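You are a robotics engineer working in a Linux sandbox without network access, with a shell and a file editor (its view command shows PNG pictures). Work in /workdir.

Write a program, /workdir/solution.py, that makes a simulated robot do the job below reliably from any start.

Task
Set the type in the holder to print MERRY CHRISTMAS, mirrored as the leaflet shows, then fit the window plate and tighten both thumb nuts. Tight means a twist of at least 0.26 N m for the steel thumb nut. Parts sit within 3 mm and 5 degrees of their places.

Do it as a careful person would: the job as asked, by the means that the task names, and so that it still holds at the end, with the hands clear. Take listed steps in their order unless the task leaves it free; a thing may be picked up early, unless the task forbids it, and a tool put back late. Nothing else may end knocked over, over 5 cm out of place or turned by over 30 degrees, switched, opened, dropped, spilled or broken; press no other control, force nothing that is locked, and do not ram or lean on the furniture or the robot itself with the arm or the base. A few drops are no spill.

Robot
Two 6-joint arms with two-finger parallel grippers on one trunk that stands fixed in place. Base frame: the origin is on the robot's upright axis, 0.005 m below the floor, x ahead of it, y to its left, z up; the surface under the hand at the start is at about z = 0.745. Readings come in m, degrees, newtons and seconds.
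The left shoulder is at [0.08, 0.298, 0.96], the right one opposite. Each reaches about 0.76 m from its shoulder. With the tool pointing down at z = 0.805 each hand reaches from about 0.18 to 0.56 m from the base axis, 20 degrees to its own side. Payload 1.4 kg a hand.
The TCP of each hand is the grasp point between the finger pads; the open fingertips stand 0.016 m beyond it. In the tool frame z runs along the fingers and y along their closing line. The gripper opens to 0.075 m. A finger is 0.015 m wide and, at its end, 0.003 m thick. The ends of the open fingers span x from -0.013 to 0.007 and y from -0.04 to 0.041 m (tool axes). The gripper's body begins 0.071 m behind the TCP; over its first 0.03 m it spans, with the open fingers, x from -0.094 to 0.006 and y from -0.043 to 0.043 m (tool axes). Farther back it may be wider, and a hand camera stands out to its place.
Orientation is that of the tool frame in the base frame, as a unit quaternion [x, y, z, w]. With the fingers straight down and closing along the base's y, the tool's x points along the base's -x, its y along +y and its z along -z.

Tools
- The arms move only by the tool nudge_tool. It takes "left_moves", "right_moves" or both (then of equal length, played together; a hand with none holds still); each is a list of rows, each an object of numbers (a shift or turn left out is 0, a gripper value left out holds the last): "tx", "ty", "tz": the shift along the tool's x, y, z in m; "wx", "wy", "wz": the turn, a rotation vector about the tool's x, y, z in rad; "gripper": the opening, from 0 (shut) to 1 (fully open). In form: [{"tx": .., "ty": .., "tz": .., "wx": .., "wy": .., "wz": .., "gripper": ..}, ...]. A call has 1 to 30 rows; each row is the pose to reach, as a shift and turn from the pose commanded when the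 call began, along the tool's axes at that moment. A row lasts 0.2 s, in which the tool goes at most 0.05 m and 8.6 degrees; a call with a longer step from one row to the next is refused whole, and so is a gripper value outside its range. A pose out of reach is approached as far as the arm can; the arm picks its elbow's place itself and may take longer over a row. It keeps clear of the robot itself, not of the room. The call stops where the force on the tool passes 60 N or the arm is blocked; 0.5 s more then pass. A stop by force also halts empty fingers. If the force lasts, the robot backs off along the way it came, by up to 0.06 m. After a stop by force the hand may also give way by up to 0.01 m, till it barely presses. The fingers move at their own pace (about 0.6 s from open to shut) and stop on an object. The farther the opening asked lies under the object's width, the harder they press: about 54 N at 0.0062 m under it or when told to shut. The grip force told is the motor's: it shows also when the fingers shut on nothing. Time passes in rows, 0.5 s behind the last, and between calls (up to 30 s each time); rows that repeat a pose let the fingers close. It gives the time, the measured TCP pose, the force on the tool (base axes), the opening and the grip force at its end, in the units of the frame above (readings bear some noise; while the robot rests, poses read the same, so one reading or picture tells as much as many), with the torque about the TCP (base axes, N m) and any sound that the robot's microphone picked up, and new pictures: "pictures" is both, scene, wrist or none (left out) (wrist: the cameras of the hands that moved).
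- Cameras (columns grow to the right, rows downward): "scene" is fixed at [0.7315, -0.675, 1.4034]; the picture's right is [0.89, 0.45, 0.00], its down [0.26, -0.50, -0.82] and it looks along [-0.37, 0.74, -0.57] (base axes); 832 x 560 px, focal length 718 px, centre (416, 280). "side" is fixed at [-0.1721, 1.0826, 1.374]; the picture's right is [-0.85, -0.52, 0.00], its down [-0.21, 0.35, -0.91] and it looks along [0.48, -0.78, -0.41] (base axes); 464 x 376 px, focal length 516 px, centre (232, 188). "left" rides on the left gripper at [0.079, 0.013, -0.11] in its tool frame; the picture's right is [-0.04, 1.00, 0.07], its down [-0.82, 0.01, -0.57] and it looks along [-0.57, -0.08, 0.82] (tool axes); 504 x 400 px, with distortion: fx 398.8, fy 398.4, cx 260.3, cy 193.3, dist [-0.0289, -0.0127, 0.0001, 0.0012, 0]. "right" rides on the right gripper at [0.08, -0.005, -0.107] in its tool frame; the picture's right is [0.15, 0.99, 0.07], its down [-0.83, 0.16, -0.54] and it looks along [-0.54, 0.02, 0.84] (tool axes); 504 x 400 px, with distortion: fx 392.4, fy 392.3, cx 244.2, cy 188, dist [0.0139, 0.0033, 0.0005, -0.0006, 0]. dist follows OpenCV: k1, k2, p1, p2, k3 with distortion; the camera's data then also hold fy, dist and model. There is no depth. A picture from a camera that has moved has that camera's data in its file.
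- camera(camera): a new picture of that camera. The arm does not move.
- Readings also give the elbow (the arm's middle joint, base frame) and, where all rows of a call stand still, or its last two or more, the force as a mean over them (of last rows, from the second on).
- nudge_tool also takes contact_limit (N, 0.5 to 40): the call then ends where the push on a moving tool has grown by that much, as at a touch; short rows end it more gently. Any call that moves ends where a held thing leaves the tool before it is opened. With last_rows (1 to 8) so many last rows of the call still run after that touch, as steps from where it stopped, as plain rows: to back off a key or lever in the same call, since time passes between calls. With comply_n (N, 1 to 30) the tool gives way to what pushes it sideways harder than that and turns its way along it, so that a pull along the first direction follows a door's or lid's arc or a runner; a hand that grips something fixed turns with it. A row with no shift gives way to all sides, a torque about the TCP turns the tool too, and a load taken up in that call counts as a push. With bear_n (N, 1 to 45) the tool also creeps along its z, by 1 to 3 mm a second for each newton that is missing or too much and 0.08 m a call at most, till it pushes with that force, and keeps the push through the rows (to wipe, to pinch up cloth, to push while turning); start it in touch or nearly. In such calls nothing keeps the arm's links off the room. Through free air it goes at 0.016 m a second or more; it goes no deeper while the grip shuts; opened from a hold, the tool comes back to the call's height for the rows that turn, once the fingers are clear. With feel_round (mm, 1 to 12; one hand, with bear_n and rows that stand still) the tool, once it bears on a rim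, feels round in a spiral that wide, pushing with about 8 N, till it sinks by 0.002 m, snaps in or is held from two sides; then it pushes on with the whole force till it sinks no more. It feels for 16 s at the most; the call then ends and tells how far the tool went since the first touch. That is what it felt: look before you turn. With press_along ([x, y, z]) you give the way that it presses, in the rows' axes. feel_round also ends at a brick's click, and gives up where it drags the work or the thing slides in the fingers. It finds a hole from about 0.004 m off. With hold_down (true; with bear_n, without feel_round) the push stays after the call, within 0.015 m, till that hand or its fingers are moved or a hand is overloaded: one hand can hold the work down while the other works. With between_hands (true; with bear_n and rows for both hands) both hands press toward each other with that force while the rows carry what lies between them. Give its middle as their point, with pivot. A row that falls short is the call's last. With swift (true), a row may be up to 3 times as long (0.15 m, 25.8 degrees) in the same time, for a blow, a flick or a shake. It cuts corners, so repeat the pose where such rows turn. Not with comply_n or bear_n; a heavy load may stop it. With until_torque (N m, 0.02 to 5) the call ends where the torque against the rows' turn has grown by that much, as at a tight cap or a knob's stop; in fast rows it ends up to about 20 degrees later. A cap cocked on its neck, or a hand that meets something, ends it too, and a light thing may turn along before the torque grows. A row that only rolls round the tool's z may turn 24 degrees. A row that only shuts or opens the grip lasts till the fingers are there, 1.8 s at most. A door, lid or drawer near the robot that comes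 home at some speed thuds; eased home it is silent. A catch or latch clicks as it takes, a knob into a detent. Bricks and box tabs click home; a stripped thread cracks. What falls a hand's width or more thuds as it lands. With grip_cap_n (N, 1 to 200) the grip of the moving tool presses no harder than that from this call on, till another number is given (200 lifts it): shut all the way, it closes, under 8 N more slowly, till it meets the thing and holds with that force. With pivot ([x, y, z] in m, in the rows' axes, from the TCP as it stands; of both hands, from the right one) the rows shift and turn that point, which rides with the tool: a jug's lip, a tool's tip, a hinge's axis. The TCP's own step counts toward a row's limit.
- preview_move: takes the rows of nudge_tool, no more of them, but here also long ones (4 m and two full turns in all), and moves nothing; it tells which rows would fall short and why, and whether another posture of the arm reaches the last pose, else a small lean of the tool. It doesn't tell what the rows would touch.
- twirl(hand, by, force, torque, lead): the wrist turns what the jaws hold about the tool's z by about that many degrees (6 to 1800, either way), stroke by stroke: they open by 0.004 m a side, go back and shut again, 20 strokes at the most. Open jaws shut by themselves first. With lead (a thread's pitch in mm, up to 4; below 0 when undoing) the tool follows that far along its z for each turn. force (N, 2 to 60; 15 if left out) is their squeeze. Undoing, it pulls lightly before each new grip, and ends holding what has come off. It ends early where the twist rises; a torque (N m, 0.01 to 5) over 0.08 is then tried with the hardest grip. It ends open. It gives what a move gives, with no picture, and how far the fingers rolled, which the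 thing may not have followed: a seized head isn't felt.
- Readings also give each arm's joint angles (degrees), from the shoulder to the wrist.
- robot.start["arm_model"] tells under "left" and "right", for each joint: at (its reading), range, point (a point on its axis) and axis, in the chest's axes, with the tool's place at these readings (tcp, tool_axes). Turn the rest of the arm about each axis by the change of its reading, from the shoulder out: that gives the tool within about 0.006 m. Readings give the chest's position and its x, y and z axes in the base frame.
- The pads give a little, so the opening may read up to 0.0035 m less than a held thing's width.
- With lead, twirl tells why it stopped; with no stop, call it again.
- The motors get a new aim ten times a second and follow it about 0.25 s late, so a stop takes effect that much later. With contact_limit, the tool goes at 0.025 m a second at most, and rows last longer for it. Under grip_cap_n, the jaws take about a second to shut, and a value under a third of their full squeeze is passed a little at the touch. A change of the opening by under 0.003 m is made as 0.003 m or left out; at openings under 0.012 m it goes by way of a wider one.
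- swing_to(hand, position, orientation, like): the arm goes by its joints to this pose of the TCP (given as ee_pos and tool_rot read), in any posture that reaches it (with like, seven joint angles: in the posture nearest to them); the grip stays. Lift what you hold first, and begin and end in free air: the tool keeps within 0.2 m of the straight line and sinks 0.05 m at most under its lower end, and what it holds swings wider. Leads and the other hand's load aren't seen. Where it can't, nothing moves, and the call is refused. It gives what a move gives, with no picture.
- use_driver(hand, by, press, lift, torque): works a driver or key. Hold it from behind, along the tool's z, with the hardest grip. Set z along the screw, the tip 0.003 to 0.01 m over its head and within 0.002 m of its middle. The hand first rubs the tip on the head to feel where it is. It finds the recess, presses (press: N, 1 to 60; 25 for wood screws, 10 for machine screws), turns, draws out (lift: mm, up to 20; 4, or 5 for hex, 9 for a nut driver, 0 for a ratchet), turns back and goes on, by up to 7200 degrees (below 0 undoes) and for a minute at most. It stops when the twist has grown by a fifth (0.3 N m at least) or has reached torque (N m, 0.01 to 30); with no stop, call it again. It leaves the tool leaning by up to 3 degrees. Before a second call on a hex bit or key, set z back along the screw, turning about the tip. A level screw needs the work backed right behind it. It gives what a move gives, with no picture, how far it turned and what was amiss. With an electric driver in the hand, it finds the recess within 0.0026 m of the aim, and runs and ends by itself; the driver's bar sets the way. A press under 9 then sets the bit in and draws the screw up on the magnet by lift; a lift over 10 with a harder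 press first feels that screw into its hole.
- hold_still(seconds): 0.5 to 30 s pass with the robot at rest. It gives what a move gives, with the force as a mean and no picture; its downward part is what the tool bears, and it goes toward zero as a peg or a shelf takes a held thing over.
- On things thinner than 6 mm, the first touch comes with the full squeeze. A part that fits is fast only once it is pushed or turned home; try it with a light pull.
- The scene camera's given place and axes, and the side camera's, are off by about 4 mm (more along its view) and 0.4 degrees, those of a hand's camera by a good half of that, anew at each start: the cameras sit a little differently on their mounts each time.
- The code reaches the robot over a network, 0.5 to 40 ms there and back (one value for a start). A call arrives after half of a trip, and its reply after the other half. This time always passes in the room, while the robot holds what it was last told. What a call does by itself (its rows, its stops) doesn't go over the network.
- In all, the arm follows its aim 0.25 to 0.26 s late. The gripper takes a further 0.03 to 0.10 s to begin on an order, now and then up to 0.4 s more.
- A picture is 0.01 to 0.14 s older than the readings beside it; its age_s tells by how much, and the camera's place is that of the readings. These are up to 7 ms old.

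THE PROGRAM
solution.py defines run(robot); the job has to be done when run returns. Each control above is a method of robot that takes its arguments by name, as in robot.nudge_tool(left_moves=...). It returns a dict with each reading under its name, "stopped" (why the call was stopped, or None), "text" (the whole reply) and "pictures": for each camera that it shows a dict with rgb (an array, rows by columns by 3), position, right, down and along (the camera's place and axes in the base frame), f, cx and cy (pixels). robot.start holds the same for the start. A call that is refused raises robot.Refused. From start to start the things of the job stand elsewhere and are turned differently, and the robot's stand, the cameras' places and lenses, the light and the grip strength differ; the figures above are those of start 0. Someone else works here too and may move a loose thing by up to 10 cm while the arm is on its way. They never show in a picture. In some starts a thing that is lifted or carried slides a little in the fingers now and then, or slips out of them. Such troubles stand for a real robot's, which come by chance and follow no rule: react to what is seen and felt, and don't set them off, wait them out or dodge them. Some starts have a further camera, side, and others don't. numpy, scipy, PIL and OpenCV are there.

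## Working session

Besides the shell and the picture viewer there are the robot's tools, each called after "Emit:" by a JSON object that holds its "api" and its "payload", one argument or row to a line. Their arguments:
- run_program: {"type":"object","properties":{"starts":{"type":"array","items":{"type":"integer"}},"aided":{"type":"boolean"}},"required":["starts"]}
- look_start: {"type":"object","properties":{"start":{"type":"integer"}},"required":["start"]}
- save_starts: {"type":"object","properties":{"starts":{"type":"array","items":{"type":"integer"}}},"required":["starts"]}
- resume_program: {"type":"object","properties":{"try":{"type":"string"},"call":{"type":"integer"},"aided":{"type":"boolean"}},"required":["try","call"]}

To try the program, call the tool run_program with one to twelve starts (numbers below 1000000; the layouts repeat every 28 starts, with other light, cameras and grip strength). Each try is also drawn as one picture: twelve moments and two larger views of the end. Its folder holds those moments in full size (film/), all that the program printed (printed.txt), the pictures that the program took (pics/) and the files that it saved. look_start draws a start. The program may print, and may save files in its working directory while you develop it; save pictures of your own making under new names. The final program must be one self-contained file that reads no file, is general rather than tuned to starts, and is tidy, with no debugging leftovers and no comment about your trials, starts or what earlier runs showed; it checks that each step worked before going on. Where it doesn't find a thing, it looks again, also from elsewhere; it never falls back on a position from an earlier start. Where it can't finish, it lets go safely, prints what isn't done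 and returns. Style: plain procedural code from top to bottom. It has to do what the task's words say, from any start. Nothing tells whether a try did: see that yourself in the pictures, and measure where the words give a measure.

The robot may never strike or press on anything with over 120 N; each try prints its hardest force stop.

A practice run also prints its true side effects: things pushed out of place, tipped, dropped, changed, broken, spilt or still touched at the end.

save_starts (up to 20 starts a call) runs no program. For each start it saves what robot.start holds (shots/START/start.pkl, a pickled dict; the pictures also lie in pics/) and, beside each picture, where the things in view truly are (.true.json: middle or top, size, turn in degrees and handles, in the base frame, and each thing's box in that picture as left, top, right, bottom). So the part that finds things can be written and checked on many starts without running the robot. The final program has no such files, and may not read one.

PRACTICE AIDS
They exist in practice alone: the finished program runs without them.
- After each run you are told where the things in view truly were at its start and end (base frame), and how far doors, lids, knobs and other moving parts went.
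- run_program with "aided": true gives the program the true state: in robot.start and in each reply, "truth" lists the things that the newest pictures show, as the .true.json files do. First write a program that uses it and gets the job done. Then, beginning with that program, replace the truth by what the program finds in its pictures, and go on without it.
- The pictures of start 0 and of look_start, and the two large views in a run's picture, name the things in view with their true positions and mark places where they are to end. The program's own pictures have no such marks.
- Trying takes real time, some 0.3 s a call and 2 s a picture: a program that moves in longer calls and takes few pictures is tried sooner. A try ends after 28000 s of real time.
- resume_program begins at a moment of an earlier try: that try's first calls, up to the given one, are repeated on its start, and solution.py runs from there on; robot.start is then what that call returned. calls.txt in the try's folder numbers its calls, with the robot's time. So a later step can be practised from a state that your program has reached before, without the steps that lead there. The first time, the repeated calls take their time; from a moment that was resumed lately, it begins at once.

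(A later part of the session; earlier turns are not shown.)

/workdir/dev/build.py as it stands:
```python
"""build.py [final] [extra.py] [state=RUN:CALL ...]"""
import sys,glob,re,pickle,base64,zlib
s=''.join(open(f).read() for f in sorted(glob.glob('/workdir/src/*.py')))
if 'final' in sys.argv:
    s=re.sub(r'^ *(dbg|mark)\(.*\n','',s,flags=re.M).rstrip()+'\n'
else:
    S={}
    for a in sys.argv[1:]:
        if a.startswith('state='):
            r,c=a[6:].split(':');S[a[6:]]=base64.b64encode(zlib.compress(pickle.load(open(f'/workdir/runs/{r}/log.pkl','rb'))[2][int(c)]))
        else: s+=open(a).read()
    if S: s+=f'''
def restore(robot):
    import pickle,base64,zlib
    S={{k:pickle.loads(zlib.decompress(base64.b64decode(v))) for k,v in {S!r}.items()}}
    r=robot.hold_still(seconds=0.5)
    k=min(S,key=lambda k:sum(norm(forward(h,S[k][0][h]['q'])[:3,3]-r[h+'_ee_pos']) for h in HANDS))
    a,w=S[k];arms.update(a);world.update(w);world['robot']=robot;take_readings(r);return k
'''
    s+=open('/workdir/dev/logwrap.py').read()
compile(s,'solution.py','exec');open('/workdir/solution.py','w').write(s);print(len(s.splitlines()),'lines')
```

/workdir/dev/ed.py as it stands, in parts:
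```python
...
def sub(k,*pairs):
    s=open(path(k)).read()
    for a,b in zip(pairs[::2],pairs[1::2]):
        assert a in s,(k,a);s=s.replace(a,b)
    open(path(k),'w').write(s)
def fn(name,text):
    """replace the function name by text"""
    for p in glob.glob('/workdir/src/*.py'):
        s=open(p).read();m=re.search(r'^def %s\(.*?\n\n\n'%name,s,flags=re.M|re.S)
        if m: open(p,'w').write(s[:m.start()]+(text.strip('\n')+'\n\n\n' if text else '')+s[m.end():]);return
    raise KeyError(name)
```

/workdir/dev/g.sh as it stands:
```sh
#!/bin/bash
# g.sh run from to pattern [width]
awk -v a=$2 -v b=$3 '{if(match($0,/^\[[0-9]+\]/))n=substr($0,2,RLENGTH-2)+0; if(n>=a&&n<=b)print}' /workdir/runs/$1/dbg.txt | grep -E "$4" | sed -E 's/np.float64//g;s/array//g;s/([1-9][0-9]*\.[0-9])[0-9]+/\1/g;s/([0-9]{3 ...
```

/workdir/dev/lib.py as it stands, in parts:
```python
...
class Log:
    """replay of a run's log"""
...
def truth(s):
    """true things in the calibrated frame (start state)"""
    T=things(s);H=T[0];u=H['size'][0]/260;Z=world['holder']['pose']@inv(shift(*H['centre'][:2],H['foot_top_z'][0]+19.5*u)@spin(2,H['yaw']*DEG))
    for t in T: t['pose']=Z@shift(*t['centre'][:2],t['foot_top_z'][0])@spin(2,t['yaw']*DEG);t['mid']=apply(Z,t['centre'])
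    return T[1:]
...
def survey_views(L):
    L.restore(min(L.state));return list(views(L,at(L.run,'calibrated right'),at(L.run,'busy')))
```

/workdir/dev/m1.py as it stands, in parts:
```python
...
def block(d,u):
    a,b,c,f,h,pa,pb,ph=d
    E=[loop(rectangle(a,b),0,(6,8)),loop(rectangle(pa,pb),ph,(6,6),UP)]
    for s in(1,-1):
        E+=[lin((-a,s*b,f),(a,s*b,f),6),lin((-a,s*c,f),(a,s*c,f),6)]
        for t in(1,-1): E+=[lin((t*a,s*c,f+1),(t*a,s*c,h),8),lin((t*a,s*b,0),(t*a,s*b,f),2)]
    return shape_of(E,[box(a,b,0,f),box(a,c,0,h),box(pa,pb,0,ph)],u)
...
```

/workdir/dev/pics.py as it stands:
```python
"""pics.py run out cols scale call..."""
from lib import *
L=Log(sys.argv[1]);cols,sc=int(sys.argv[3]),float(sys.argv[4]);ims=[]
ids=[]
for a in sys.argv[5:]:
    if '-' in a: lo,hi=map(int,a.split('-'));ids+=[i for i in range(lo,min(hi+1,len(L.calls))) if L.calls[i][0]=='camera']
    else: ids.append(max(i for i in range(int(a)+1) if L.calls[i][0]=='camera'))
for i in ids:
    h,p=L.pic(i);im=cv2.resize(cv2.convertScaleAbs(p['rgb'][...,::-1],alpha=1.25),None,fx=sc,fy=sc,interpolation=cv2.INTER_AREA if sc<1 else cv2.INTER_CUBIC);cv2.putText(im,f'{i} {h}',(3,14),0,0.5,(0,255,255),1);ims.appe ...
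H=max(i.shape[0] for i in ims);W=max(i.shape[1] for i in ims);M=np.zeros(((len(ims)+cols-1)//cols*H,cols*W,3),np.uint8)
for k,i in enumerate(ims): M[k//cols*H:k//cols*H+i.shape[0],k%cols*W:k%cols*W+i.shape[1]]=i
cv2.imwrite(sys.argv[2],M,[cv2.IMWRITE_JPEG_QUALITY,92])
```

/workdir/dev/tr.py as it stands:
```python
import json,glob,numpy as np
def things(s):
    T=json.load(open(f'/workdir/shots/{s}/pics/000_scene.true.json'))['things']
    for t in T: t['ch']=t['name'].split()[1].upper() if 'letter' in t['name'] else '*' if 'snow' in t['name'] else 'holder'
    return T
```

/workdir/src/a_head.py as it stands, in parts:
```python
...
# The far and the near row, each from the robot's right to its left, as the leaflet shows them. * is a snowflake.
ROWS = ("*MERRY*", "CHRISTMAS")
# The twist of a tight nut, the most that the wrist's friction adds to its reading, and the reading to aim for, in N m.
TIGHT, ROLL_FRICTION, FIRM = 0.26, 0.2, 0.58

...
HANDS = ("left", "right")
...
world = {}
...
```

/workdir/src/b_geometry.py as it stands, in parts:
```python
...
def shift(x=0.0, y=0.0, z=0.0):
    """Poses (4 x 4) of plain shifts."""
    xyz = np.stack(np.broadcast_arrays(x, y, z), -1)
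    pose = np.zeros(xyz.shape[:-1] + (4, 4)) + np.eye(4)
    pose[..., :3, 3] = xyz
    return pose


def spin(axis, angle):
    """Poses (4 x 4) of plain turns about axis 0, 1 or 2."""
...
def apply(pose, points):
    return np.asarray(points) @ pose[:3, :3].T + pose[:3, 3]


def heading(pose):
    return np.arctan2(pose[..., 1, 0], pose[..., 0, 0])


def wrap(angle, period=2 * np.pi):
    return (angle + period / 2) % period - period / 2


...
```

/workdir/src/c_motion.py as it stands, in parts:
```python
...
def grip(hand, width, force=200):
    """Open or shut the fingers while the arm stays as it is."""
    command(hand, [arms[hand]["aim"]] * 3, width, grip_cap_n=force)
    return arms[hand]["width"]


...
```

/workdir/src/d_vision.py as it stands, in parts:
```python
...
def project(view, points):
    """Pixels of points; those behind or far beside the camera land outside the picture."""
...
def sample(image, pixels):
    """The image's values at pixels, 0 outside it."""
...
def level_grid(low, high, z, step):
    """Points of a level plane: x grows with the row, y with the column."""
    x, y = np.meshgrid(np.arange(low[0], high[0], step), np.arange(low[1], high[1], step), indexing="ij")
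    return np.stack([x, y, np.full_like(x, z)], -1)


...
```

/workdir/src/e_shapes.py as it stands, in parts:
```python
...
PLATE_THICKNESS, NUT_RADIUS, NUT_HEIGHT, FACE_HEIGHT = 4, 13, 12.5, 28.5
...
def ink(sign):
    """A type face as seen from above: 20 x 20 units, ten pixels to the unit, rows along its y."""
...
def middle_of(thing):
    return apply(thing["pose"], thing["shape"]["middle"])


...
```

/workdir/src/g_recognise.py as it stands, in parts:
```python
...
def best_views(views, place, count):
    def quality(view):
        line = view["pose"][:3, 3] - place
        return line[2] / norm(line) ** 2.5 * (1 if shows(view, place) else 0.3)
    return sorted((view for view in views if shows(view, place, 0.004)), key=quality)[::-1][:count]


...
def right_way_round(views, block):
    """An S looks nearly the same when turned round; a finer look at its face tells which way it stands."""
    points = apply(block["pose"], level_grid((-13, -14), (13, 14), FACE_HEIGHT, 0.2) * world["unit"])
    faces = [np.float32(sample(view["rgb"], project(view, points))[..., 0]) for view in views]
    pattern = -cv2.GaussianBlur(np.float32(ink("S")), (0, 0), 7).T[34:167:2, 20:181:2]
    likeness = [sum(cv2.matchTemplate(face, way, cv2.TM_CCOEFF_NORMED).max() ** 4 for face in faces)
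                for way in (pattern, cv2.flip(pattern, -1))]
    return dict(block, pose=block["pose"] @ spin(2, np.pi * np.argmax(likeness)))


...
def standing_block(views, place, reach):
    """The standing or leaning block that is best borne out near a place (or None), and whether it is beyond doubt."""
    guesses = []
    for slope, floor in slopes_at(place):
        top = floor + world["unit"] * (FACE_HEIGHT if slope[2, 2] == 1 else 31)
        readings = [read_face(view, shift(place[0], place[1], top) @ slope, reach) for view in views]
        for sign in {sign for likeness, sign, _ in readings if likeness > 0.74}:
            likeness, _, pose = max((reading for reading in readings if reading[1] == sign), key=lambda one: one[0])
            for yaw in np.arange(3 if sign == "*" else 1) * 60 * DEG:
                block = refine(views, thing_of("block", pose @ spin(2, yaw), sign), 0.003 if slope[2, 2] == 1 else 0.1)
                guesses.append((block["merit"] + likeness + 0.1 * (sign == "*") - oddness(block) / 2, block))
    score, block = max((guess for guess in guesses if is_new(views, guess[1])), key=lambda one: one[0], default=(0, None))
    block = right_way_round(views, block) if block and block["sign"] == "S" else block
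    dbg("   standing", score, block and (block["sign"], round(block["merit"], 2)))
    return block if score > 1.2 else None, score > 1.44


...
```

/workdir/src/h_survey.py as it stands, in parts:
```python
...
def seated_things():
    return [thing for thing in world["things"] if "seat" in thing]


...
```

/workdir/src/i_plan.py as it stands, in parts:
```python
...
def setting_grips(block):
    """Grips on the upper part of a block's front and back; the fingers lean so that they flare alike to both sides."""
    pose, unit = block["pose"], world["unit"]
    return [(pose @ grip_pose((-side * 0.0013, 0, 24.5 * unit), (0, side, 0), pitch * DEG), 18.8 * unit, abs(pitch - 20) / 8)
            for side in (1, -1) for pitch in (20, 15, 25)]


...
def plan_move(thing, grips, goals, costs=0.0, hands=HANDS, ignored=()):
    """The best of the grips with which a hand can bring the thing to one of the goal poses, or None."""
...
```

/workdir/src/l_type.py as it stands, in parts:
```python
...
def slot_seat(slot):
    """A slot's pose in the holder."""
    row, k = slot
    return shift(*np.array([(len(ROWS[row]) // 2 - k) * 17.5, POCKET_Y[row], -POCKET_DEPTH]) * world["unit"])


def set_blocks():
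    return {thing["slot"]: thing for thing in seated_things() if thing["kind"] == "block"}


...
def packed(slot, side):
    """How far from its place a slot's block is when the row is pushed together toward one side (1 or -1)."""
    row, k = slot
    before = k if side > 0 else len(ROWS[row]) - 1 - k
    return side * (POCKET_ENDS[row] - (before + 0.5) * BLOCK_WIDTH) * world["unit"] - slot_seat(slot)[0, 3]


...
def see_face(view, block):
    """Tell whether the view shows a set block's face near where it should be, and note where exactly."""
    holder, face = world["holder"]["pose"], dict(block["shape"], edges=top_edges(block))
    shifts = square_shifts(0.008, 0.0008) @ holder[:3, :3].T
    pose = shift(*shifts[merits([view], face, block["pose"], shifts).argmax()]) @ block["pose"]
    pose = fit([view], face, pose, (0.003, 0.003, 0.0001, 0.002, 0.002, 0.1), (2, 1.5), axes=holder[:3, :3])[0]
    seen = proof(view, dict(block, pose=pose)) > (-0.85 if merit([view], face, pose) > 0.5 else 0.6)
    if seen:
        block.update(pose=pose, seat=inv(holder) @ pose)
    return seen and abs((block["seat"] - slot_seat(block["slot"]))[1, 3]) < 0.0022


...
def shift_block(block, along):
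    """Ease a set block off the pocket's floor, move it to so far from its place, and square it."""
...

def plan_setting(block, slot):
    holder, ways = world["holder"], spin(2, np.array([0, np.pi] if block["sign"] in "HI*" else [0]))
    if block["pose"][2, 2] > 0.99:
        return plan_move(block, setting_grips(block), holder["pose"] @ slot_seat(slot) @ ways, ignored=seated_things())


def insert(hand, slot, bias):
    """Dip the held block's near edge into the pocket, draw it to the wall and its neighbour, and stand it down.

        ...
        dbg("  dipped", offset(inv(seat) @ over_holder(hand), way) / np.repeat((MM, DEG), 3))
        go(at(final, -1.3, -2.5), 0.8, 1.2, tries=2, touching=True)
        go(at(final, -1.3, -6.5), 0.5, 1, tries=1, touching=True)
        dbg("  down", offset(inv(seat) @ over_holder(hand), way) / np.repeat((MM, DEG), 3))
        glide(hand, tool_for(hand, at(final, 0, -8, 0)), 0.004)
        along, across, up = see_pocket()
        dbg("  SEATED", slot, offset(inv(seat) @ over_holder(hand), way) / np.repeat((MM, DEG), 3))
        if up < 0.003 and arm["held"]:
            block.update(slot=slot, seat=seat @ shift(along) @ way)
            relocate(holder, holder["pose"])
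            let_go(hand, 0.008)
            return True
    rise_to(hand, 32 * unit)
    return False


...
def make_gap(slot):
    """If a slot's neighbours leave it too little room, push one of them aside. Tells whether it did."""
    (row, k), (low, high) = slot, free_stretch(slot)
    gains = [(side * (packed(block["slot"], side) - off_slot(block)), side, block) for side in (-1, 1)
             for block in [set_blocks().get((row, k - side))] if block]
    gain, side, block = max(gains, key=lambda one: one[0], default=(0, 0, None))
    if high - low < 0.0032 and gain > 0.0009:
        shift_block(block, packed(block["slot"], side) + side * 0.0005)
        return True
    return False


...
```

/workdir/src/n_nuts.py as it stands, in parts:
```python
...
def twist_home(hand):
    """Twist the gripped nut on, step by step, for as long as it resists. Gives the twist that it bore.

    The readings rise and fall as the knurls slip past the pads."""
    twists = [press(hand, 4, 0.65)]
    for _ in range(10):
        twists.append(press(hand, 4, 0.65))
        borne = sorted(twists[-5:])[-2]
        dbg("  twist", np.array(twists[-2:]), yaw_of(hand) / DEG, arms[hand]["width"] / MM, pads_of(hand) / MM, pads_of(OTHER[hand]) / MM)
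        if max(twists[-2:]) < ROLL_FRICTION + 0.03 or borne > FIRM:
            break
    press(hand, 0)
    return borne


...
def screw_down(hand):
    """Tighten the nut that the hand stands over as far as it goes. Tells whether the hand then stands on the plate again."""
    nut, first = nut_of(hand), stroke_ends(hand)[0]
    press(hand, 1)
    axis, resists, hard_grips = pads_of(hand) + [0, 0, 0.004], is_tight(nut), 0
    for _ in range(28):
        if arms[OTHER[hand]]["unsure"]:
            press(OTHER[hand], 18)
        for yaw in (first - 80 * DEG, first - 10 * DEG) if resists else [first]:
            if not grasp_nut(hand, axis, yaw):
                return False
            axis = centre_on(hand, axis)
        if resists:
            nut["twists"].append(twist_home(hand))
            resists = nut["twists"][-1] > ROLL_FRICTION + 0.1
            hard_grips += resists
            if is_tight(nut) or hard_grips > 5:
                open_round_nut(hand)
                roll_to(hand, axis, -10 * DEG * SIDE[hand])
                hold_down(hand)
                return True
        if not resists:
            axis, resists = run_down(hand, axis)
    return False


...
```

```bash
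cd /workdir && cat > dev/sum.sh <<'E'
#!/bin/bash
for d in /workdir/runs/$1_*; do echo -n "${d##*start}: "; for p in TAKE "inspected.*None$" again "FIND ALL" DOUBT UNSEATED SHIFT SEATED EASE RAKE "MARK slid" "MARK plate" "MARK nut" "MARK screwed" STOPPED; do n=$(grep -cE " $p" $d/dbg.txt); [ $n -gt 0 ] && echo -n "${p##* }=$n "; done; echo; done | sed 's/inspected.\*None\$/none/'
E
bash dev/sum.sh 034
cd dev; cat > u5.py <<'E'
from lib import *
dbg=lambda *a:0
from tr import things
for s in (2,4,8,11,13,15,18,20):
    L=Log(f'034_start{s}');V=survey_views(L);T=truth(s)
    for sign in 'HIS':
      for b in [t for t in world['things'] if t['sign']==sign]:
        t=min(T,key=lambda t:norm(t['mid']-middle_of(b)))
        if norm(t['mid']-middle_of(b))>0.012: continue
        flip=abs(wrap(heading(t['pose'])-heading(b['pose'])))>1.5
        pose=b['pose']@spin(2,np.pi*flip)
        pts=apply(pose,level_grid((-13,-14),(13,14),FACE_HEIGHT,0.2)*world['unit'])
        pat=-cv2.GaussianBlur(np.float32(ink(sign)),(0,0),7).T[34:167:2,20:181:2]
        out=[]
        for v in best_views(V,middle_of(b),3):
            f=np.float32(sample(v['rgb'],project(v,pts))[...,0]);a,c=[cv2.matchTemplate(f,w,cv2.TM_CCOEFF_NORMED).max() for w in (pat,cv2.flip(pat,-1))];out.append('%.2f%+.3f'%(a,a-c))
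        if sign!='I': print(s,sign,*out)
E
python u5.py
```

```text
11: TAKE=27 none=4 SHIFT=6 SEATED=17 slid=1 plate=1 nut=2 screwed=1 
13: TAKE=31 none=7 again=1 SHIFT=1 SEATED=16 slid=1 plate=1 nut=2 screwed=1 
15: TAKE=30 none=8 again=1 ALL=1 SHIFT=5 SEATED=16 slid=1 plate=1 nut=2 screwed=1 STOPPED=1 
18: TAKE=34 none=5 again=4 SHIFT=4 SEATED=16 RAKE=1 slid=1 plate=1 nut=2 screwed=1 
2: TAKE=38 none=3 again=3 SHIFT=2 SEATED=16 slid=1 plate=1 nut=2 screwed=1 
20: TAKE=34 none=7 again=5 ALL=1 SHIFT=5 SEATED=16 RAKE=1 slid=1 plate=1 nut=2 screwed=1 
21: TAKE=36 none=4 again=4 SHIFT=3 SEATED=16 EASE=4 slid=1 plate=5 nut=2 screwed=1 
23: TAKE=35 none=7 again=2 SHIFT=2 SEATED=16 EASE=2 slid=1 plate=3 nut=2 screwed=1 
4: TAKE=35 again=2 SHIFT=3 SEATED=17 slid=1 plate=1 nut=2 screwed=1 
8: TAKE=31 none=1 again=1 SHIFT=6 SEATED=17 slid=1 plate=1 nut=2 screwed=1 
2 H 0.99+0.005 0.95+0.007 0.94+0.008
2 S 0.93+0.036 0.98+0.044 0.97+0.053
4 H 0.96+0.006 0.93+0.006 0.93+0.001
4 S 0.95+0.048 0.92+0.051 0.98+0.049
8 H 0.98+0.008 0.96+0.006 0.80+0.008
8 S 0.98+0.052 0.95+0.021 0.87+0.016
11 H 0.98+0.008 0.99+0.006 0.97+0.001
11 S 0.99+0.051 0.96+0.054 0.93+0.056
13 H 0.92+0.010 0.97+0.003 0.91+0.006
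13 S 0.94+0.027 0.96+0.047 0.96+0.066
15 H 0.98+0.004 0.97+0.005 0.96+0.003
15 S 0.98+0.062 0.97+0.036 0.92+0.053
18 H 0.99+0.005 0.99+0.005 0.98+0.006
18 S 0.98+0.045 0.99+0.053 0.96+0.053
20 H 0.98+0.010 0.93+0.004 0.96+0.006
20 S 0.97+0.030 0.93+0.041 0.91+0.046
```

```bash
cd /workdir/dev && cat ed.py; cat > e15.py <<'E'
from ed import *
sub('g','''    """An S looks nearly the same when turned round; a finer look at its face tells which way it stands."""''',
'''    """An H or an S looks nearly the same when turned round; a finer look at its face tells which way it stands."""''',
'ink("S")','ink(block["sign"])',
'if block and block["sign"] == "S" else block','if block and block["sign"] in "HS" else block')
fn('plan_setting','''def plan_setting(block, slot):
    """The best move of a standing block to its slot, or None. Each hand has its own one of the two ways to grip."""
    goal, grips = world["holder"]["pose"] @ slot_seat(slot), setting_grips(block)
    ways = [(goal, HANDS), (goal @ spin(2, np.pi), HANDS[::-1])][:2 if block["sign"] in EITHER_WAY else 1]
    plans = [plan_move(block, own, pose[None], hands=[hand], ignored=seated_things())
             for pose, hands in ways for hand, own in zip(hands, (grips[:3], grips[3:])) if block["pose"][2, 2] > 0.99]
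    return min(filter(None, plans), key=lambda plan: plan["cost"], default=None)
''')
sub('a','''ROWS = ("*MERRY*", "CHRISTMAS")
''','''ROWS = ("*MERRY*", "CHRISTMAS")
EITHER_WAY = "I*"
''','0.26, 0.2, 0.58','0.26, 0.17, 0.58')
sub('n','ROLL_FRICTION + 0.03','ROLL_FRICTION + 0.06','ROLL_FRICTION + 0.1\n','ROLL_FRICTION + TIGHT / 2\n')
sub('l','''    return seen and abs((block["seat"] - slot_seat(block["slot"]))[1, 3]) < 0.0022''',
'''    right_way = block["seat"][0, 0] > 0 or block["sign"] in EITHER_WAY
    return seen and right_way and abs((block["seat"] - slot_seat(block["slot"]))[1, 3]) < 0.0022''',
'''for block in [set_blocks().get((row, k - side))] if block]''','''for block in [set_blocks().get((row, k - side))] if block and block["pushes"] < 2]''',
'''        shift_block(block, packed(block["slot"], side) + side * 0.0005)''','''        block["pushes"] += 1
        shift_block(block, packed(block["slot"], side) + side * 0.0005)''',
'''block.update(slot=slot, seat=seat @ shift(along) @ way)''','''block.update(slot=slot, seat=seat @ shift(along) @ way, pushes=0)''')
E
python e15.py; cd ..; bash dev/g.sh 034_start15 855 980 "SHIFT|  type|SEATED|dipped" 110; bash dev/g.sh 034_start21 0 99999 "TAKE plate|plate over|PLATE|EASE|confirm plate" 130
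```

```text
import glob,re
def path(k): return glob.glob(f'/workdir/src/{k}_*.py')[0]
def sub(k,*pairs):
    s=open(path(k)).read()
    for a,b in zip(pairs[::2],pairs[1::2]):
        assert a in s,(k,a);s=s.replace(a,b)
    open(path(k),'w').write(s)
def fn(name,text):
    """replace the function name by text"""
    for p in glob.glob('/workdir/src/*.py'):
        s=open(p).read();m=re.search(r'^def %s\(.*?\n\n\n'%name,s,flags=re.M|re.S)
        if m: open(p,'w').write(s[:m.start()]+(text.strip('\n')+'\n\n\n' if text else '')+s[m.end():]);return
    raise KeyError(name)
[873] dipped [-3.4 3.5 7.7 9.0 0.45 -0.12]
[878] SEATED (0, 2) [1.0 -0.25 0.23 0.2 -0.04 0.2]
[882] type * 0.5 0.2 0; M 1.0 0.1 1; E 0.7 -0.1 -0; R -1.1 -0.1 -0; Y -0.6 -0.1 1; * -0.4 -0.1 -1; C 0.6 -0.2 
[882] SHIFT (0, 2) 0.74 2.1
[897] type * 0.4 0.5 -1; M 0.7 0.5 1; E 0.6 0.4 -0; R -1.4 0.5 -0; Y -0.6 0.6 1; * -0.8 0.3 0; C 0.6 0.4 -1; H
[897] SHIFT (0, 2) 0.57 2.1
[912] type * 0.5 0.4 -1; M 0.9 0.3 0; E 0.5 -0.2 1; R -1.4 0.4 -0; Y -0.7 0.5 1; * -0.7 0.3 -1; C 0.6 0.3 -0; 
[912] SHIFT (0, 2) 0.51 2.1
[926] type * 0.4 -0.3 -0; M 0.7 0.3 0; E 0.4 0.1 2; R -1.4 0.2 -1; Y -0.8 0.3 1; * -0.7 0.2 -1; C 0.6 -0.1 0; 
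[926] SHIFT (0, 2) 0.44 2.1
[938] type * 0.5 -0.2 -0; M 0.8 0.1 0; E 0.3 -0.1 1; R -1.3 0.1 -0; Y -0.6 0.2 1; * -0.7 0.1 -1; C 0.8 0.5 -0;
[938] SHIFT (0, 2) 0.33 2.1
[952] type * 0.6 -0.1 0; M 0.9 0.4 0; E 1.0 0.3 -0; R -1.3 0.3 -0; Y -0.5 0.4 2; * -0.6 0.3 -0; C 0.9 0.6 0; H
[968] dipped [-0.93 1.7 5.8 8.9 0.03 0.12]
[973] SEATED (0, 3) [1.1 -0.31 0.22 0.3 -0.14 -0.33]
[977] type * 0.7 -0.1 -0; M 1.0 0.4 -0; E 1.2 0.3 0; R 0.6 0.1 0; R -1.2 0.2 -0; Y -0.5 0.5 1; * -0.6 0.3 -0; 
[958] TAKE plate None [681 17.5 760] left 1.0 to [540 240 748] lean 35.6
[961] confirm plate 0.69 [3.2 -0.04 -1.4 -0.81 -0.46 -0.85]
[976] confirm plate 0.75 [9.6 -0. -1.1 0.35 -0.17 0.01]
[976] TAKE plate None [549 239 748] left 0.10 to [365 0.24 784] lean 0.38
[978] confirm plate 0.69 [-2.7 0.93 0.66 0.05 0.43 0.49]
[985] plate over [0.84 -3.2 39.1 -1.5 -0.4 -0.36]
[990] plate over [-3.0 1.0 29. -0.02 0.66 0.14]
[997] plate over [-0.3 -0.34 25.6 -0.99 0.3 -0.03]
[1003] PLATE [0.39 0.66 0.65 0.45 0.42] [5.2 1.7 16.3 0.06 0. -0.25]
[1003] EASE left [5.2 2.2 16.3] [5.2 1.2 16.3]
[1005] confirm plate 0.63 [-3.8 -5.5 5.3 0.76 -0.01 0.67]
[1068] PLATE [0.33 0.6 0.66 0.37 0.45] [9.5 4.5 21.6 0.04 0.02 0.05]
[1069] EASE right [9.5 4.6 21.6] [9.5 4.4 21.7]
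[1071] confirm plate 0.56 [-1.4 1.9 0.38 -0.23 -0.01 -0.01]
[1086] PLATE [0.28 0.22 0.61 0.37 0.42] [-0.57 4.5 21.7 0.04 -0.03 -1.2]
[1087] EASE left [-0.54 6.9 21.6] [-0.59 2.1 21.8]
[1089] confirm plate 0.58 [-1.8 -0.79 1.6 -0.03 0.38 0.05]
[1163] PLATE [0.41 0.5 0.69 0.4 0.46] [8.0 3.5 21.8 -0.04 -0. 0.49]
[1165] EASE right [8.0 4.5 21.8] [8.0 2.5 21.8]
[1167] confirm plate 0.54 [2.5 3.0 2.4 -0.04 -0.1 -0.49]
[1182] PLATE [0.56 0.31 0.33 0.44 0.44] [3.1 -2.1 0.71 0.02 -0.02 0.05]
```

```bash
cd /workdir; bash dev/g.sh 034_start21 976 1030 "held|plate over|confirm|sinks|gripped" 100; bash dev/g.sh 034_start23 0 99999 "TAKE plate|plate over|PLATE|EASE" 130; cd dev; python pics.py 034_start21 /tmp/a.jpg 3 1.0 985 997 1003 1015 1068 1182
```

```text
[976] confirm plate 0.75 [9.6 -0. -1.1 0.35 -0.17 0.01]
[978] confirm plate 0.69 [-2.7 0.93 0.66 0.05 0.43 0.49]
[982] gripped 19.2 20.3
[985] held 0.56 [2.4 -1.3 2.6 0.93 0.15 0.35]
[985] confirm holder 0.55 [0.19 -0.2 0.4 0.3 -0.58 0.24]
[985] plate over [0.84 -3.2 39.1 -1.5 -0.4 -0.36]
[990] held 0.57 [1.0 -0.02 -0.3 -0.3 -0.14 -0.03]
[990] confirm holder 0.61 [-0.19 -1.9 -0.03 -0.08 -0.18 -0.12]
[990] plate over [-3.0 1.0 29. -0.02 0.66 0.14]
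[997] held 0.57 [-0.58 0.07 0.14 0.37 0.14 -0.01]
[997] confirm holder 0.63 [-0. -0.22 -0.26 -0.05 0.01 0.08]
[997] plate over [-0.3 -0.34 25.6 -0.99 0.3 -0.03]
[1005] confirm plate 0.63 [-3.8 -5.5 5.3 0.76 -0.01 0.67]
[1009] gripped 33.3 33.6
[1011] held 0.44 [0.16 -0.28 3.2 0.54 2.5 -0.21]
[1011] confirm holder 0.42 [-1.0 -2.2 -0.79 0.58 -0.02 0.09]
[1017] sinks [6.7 2.0 8.4]
[1019] held 0.34 [0.08 0.44 0.06 -0.02 0.11 -0.21]
[1019] confirm holder 0.37 [-0.63 -1.5 0.32 0.29 0.18 -0.25]
[1025] sinks [7.1 3.0 7.8]
[1027] held 0.36 [-2.3 -0.91 3.0 -0.45 1.0 0.29]
[1027] confirm holder 0.39 [0.51 0.64 -0.01 0.13 0.23 0.1]
[861] TAKE plate None [643 82.8 759] left 0.68 to [480 -120 748] lean 27.9
[878] TAKE plate None [480 -122 748] right 0.08 to [341 -0.5 784] lean 0.45
[891] plate over [4.3 -3.2 40.1 -0.35 -0.03 1.2]
[896] plate over [-1.8 -0.07 28.6 1.1 0.46 -0.03]
[900] plate over [0.42 0.78 25.1 3.6 -0.14 -0.7]
[906] PLATE [0.36 0.64 0.63 0.33 0.4] [-6.3 3.9 16.3 0.1 0.01 0.78]
[907] EASE left [-6.3 2.3 16.3] [-6.3 5.4 16.3]
[924] PLATE [0.42 0.57 0.64 0.39 0.25] [2.5 3.4 21.4 0.02 0.03 0.21]
[925] EASE right [2.5 3.8 21.3] [2.5 3.0 21.4]
[942] PLATE [0.58 0.31 0.31 0.26 0.26] [-1.0 -0.06 -0.09 0.01 -0.04 -0.07]
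```

View /tmp/a.jpg

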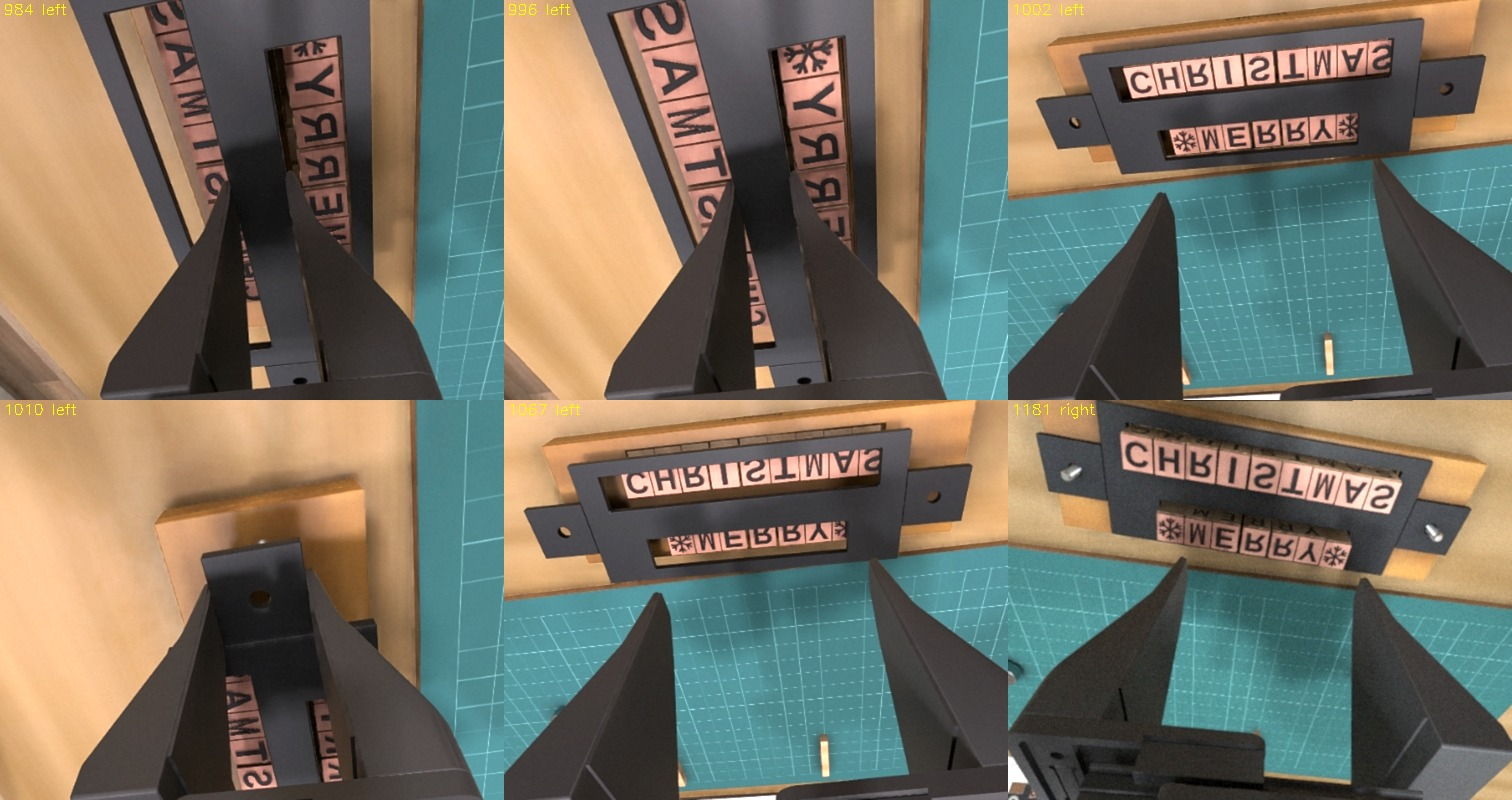

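```bash
cd /workdir && python dev/build.py dev/r2.py && wc -l solution.py && cat src/m_plate.py
```

```text
2660 lines
2660 solution.py
# ---------------------------------------------------------------- fitting the plate

def edge_grip(plate, x, y, closing, pitch, width, depth=0.0005):
    """A grip on two upright edges of the plate, with the fingers' ends so far below its lower face."""
    unit, height = world["unit"], 0.004 * np.cos(pitch) + 0.006 * abs(np.sin(pitch))
    return plate["pose"] @ grip_pose((x * unit, y * unit, height - depth), closing, pitch), width * unit, abs(pitch)


def tab_grips(plate, end):
    """Grips across a tab, with the camera beyond its end."""
    return [edge_grip(plate, end * STUD_X, 0, (0, -end, 0), pitch * DEG, 34, 0.003) for pitch in (-8, 10, 20, 30)]


def bar_grips(plate):
    """Grips on the middle bar, a little toward the camera so that it sees where a window ends."""
    return [edge_grip(plate, -12 * side, 0, (0, side, 0), pitch * DEG, 20.6)
            for pitch in (10, 20, 0, 30, 40, -10, -20, -30) for side in (1, -1)]


def corner_grips(plate):
    """Grips on a corner, with one finger in a window."""
    return [edge_grip(plate, end * (window + 97.5) / 2, y, (side, 0, 0), pitch * DEG, 97.5 - window, 0.003)
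            for y, window in ((-24.4, 81.5), (24.4, 64)) for end in (1, -1) for side in (1, -1) for pitch in range(16, 57, 4)]


def beneath_plate():
    """What the plate may be lying on."""
    return [world["holder"]] + seated_things() + things_of("battens")


def plate_room(plate, pose):
    """The plate's clearance at a pose."""
    points = apply(pose, level_grid((-140, -50), (141, 51), 2, 20.0).reshape(-1, 3) * world["unit"])
    return clearance(points, [plate]) if in_work_area(points).all() and points[:, 0].min() > 0.22 else -1


def over_type():
    """The pose in which the plate is held just above the type."""
    return above(world["holder"]["pose"], 25 * world["unit"])


def plate_stages(plate):
    """Free, level places for the plate, and their costs: low where a hand can take it by its bar to the holder."""
    spots = level_grid((0.3, -0.45), (0.61, 0.451), 0, 0.03).reshape(-1, 3)
    spots[:, 2] = floor_at(spots)
    poses = (shift(*spots.T)[:, None] @ spin(2, heading(world["mat"]) + np.arange(0, 360, 15) * DEG)).reshape(-1, 4, 4)
    core, rim = (off_mat((CORNERS * size * world["unit"]) @ np.swapaxes(poses[:, :3, :3], 1, 2) + poses[:, None, :3, 3])
                 for size in ((60, 25, 0), (140, 50, 0)))
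    poses = poses[(core.max(1) < 0) | (rim.min(1) > 0) & (core.min(1) > 0.025)]
    costs = np.full(len(poses), np.inf)
    for hand, (pose, _, cost) in itertools.product(HANDS, bar_grips(plate)[:6]):
        own = inv(plate["pose"]) @ pose
        costs = np.minimum(costs, cost + min(2 * strain(hand, over_type() @ own), 8) + 3 * strain(hand, poses @ own))
    good = [k for k in np.flatnonzero(np.isfinite(costs)) if plate_room(plate, poses[k]) > 0.008]
    return poses[good], costs[good]


def lay_plate(hand):
    """Hold the plate close over the type, its holes above the studs, and let it slide down. Tells whether it did."""
    carry(hand, above(over_type(), 0.018))
    for height, reach in ((29, 0.01), (26, 0.003), (25, 0.003)):
        view = see_held(hand)
        if not (view and confirm(view, world["holder"], reach)):
            return False
        dbg("  plate over", offset(over_holder(hand), np.eye(4)) / np.repeat((MM, DEG), 3))
        line_up(hand, shift(0, 0, height * world["unit"]), (0.0004, 0.0015, 0.8 * DEG, 0.15 * DEG))
    let_go(hand, 0.005)
    return True


def hole_miss(hand):
    """How far the plate's hole at a hand's side is from the foot of its stud, in the holder's axes."""
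    hole = stud_place(-SIDE[hand], 0)
    return apply(inv(world["holder"]["pose"]) @ world["plate"]["pose"], hole) - hole


def plate_is_laid():
    return all(norm(hole_miss(hand)[:2]) < 0.025 for hand in HANDS)


def ease_plate(hand):
    """Lift the plate's end at the hand's side a little, and lower it again with its hole over the stud."""
    holder, plate, unit, end = world["holder"], world["plate"], world["unit"], -SIDE[hand]
    hole, far = stud_place(end, 0), hole_miss(OTHER[hand])
    aims = [(0.3, 0), (1.8, 0), (0.3, 1.4), (0.3, -1.4), (-1.3, 0), (3.3, 0), (-2.8, 0)]

    def at(outward, across, up):
        tilt, yaw = np.array([far[2] - up * unit, across * MM - far[1]]) / (2 * hole[0])
        return shift(*hole + [end * outward * MM, across * MM, up * unit]) @ spin(2, yaw) @ spin(1, tilt) @ shift(*-hole)

    plan = plan_move(plate, tab_grips(plate, end), plate["pose"][None], hands=[hand], ignored=[holder] + seated_things())
    work_with(hand)
    dbg("EASE", hand, hole_miss(hand) / MM, far / MM)
    if plan and close_on(plate, plan):
        arms[hand]["held"] = plate
        for outward, across in aims[:1 if abs(far[1]) > 0.003 else None]:
            rise_to(hand, 26 * unit, hole)
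            view = see_held(hand)
            if view:
                confirm(view, holder, 0.006)
            elif not arms[hand]["held"]:
                break
            line_up(hand, at(outward, across, 24), (0.0005, 0.0012, 1 * DEG, 0.3 * DEG), hole, tries=5, touching=True)
            if sinks(hand, at(outward, across, 11), hole):
                break
        let_go(hand)


def inspect_plate():
    """Look how the plate lies. Tells whether it is on the holder, be it down or still on top of studs or type."""
    holder, plate, trials = world["holder"], world["plate"], []
    seat = inv(holder["pose"]) @ plate["pose"]
    seat = shift(*seat[:2, 3]) @ spin(2, heading(seat))
    plate["pose"] = above(holder["pose"] @ seat, 0.01)
    view = see_holder()
    for up, tilt in ((0, 0), (16.5, 0), (22, 0), (9, 4.3), (9, -4.3)):
        plate["pose"] = above(holder["pose"] @ seat, up * world["unit"]) @ spin(1, tilt * DEG)
        trials.append(refit(view, plate, (0.005, 0.005, 0.0001, 0.001, 0.001, 0.05), 0.016))
    score, plate["pose"] = max(trials, key=lambda trial: trial[0])
    dbg("  PLATE", np.array([trial[0] for trial in trials]), offset(inv(holder["pose"]) @ plate["pose"], np.eye(4)) / np.repeat((MM, DEG), 3))
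    return score > 0.4


def fit_plate():
    """Bring the plate within easy reach and the right way round, and lay it over the type."""
    plate = world["plate"]
    for count in range(20):
        if plate_is_laid():
            high = [hand for hand in HANDS if hole_miss(hand)[2] > 0.008 or norm(hole_miss(hand)[:2]) > 0.004]
            if not high:
                plate["seat"] = np.eye(4)
                inspect_type()
                true_up_type(0.0026)
                return
            ease_plate(high[count % len(high)])
        else:
            set_type()
            plan = plan_move(plate, bar_grips(plate), over_type()[None], ignored=beneath_plate())
            if not plan and make_ready([plate]):
                continue
            if plan and not (take(plate, plan) and lay_plate(plan["hand"])) and set_aside(plan["hand"]):
                inspect_type()
                continue
        mark("plate")
        if not (plate_is_laid() and inspect_plate()):
            find_again(plate)
            if plate_is_laid():
                inspect_plate()
    raise Unfinished("the plate did not go on")
```

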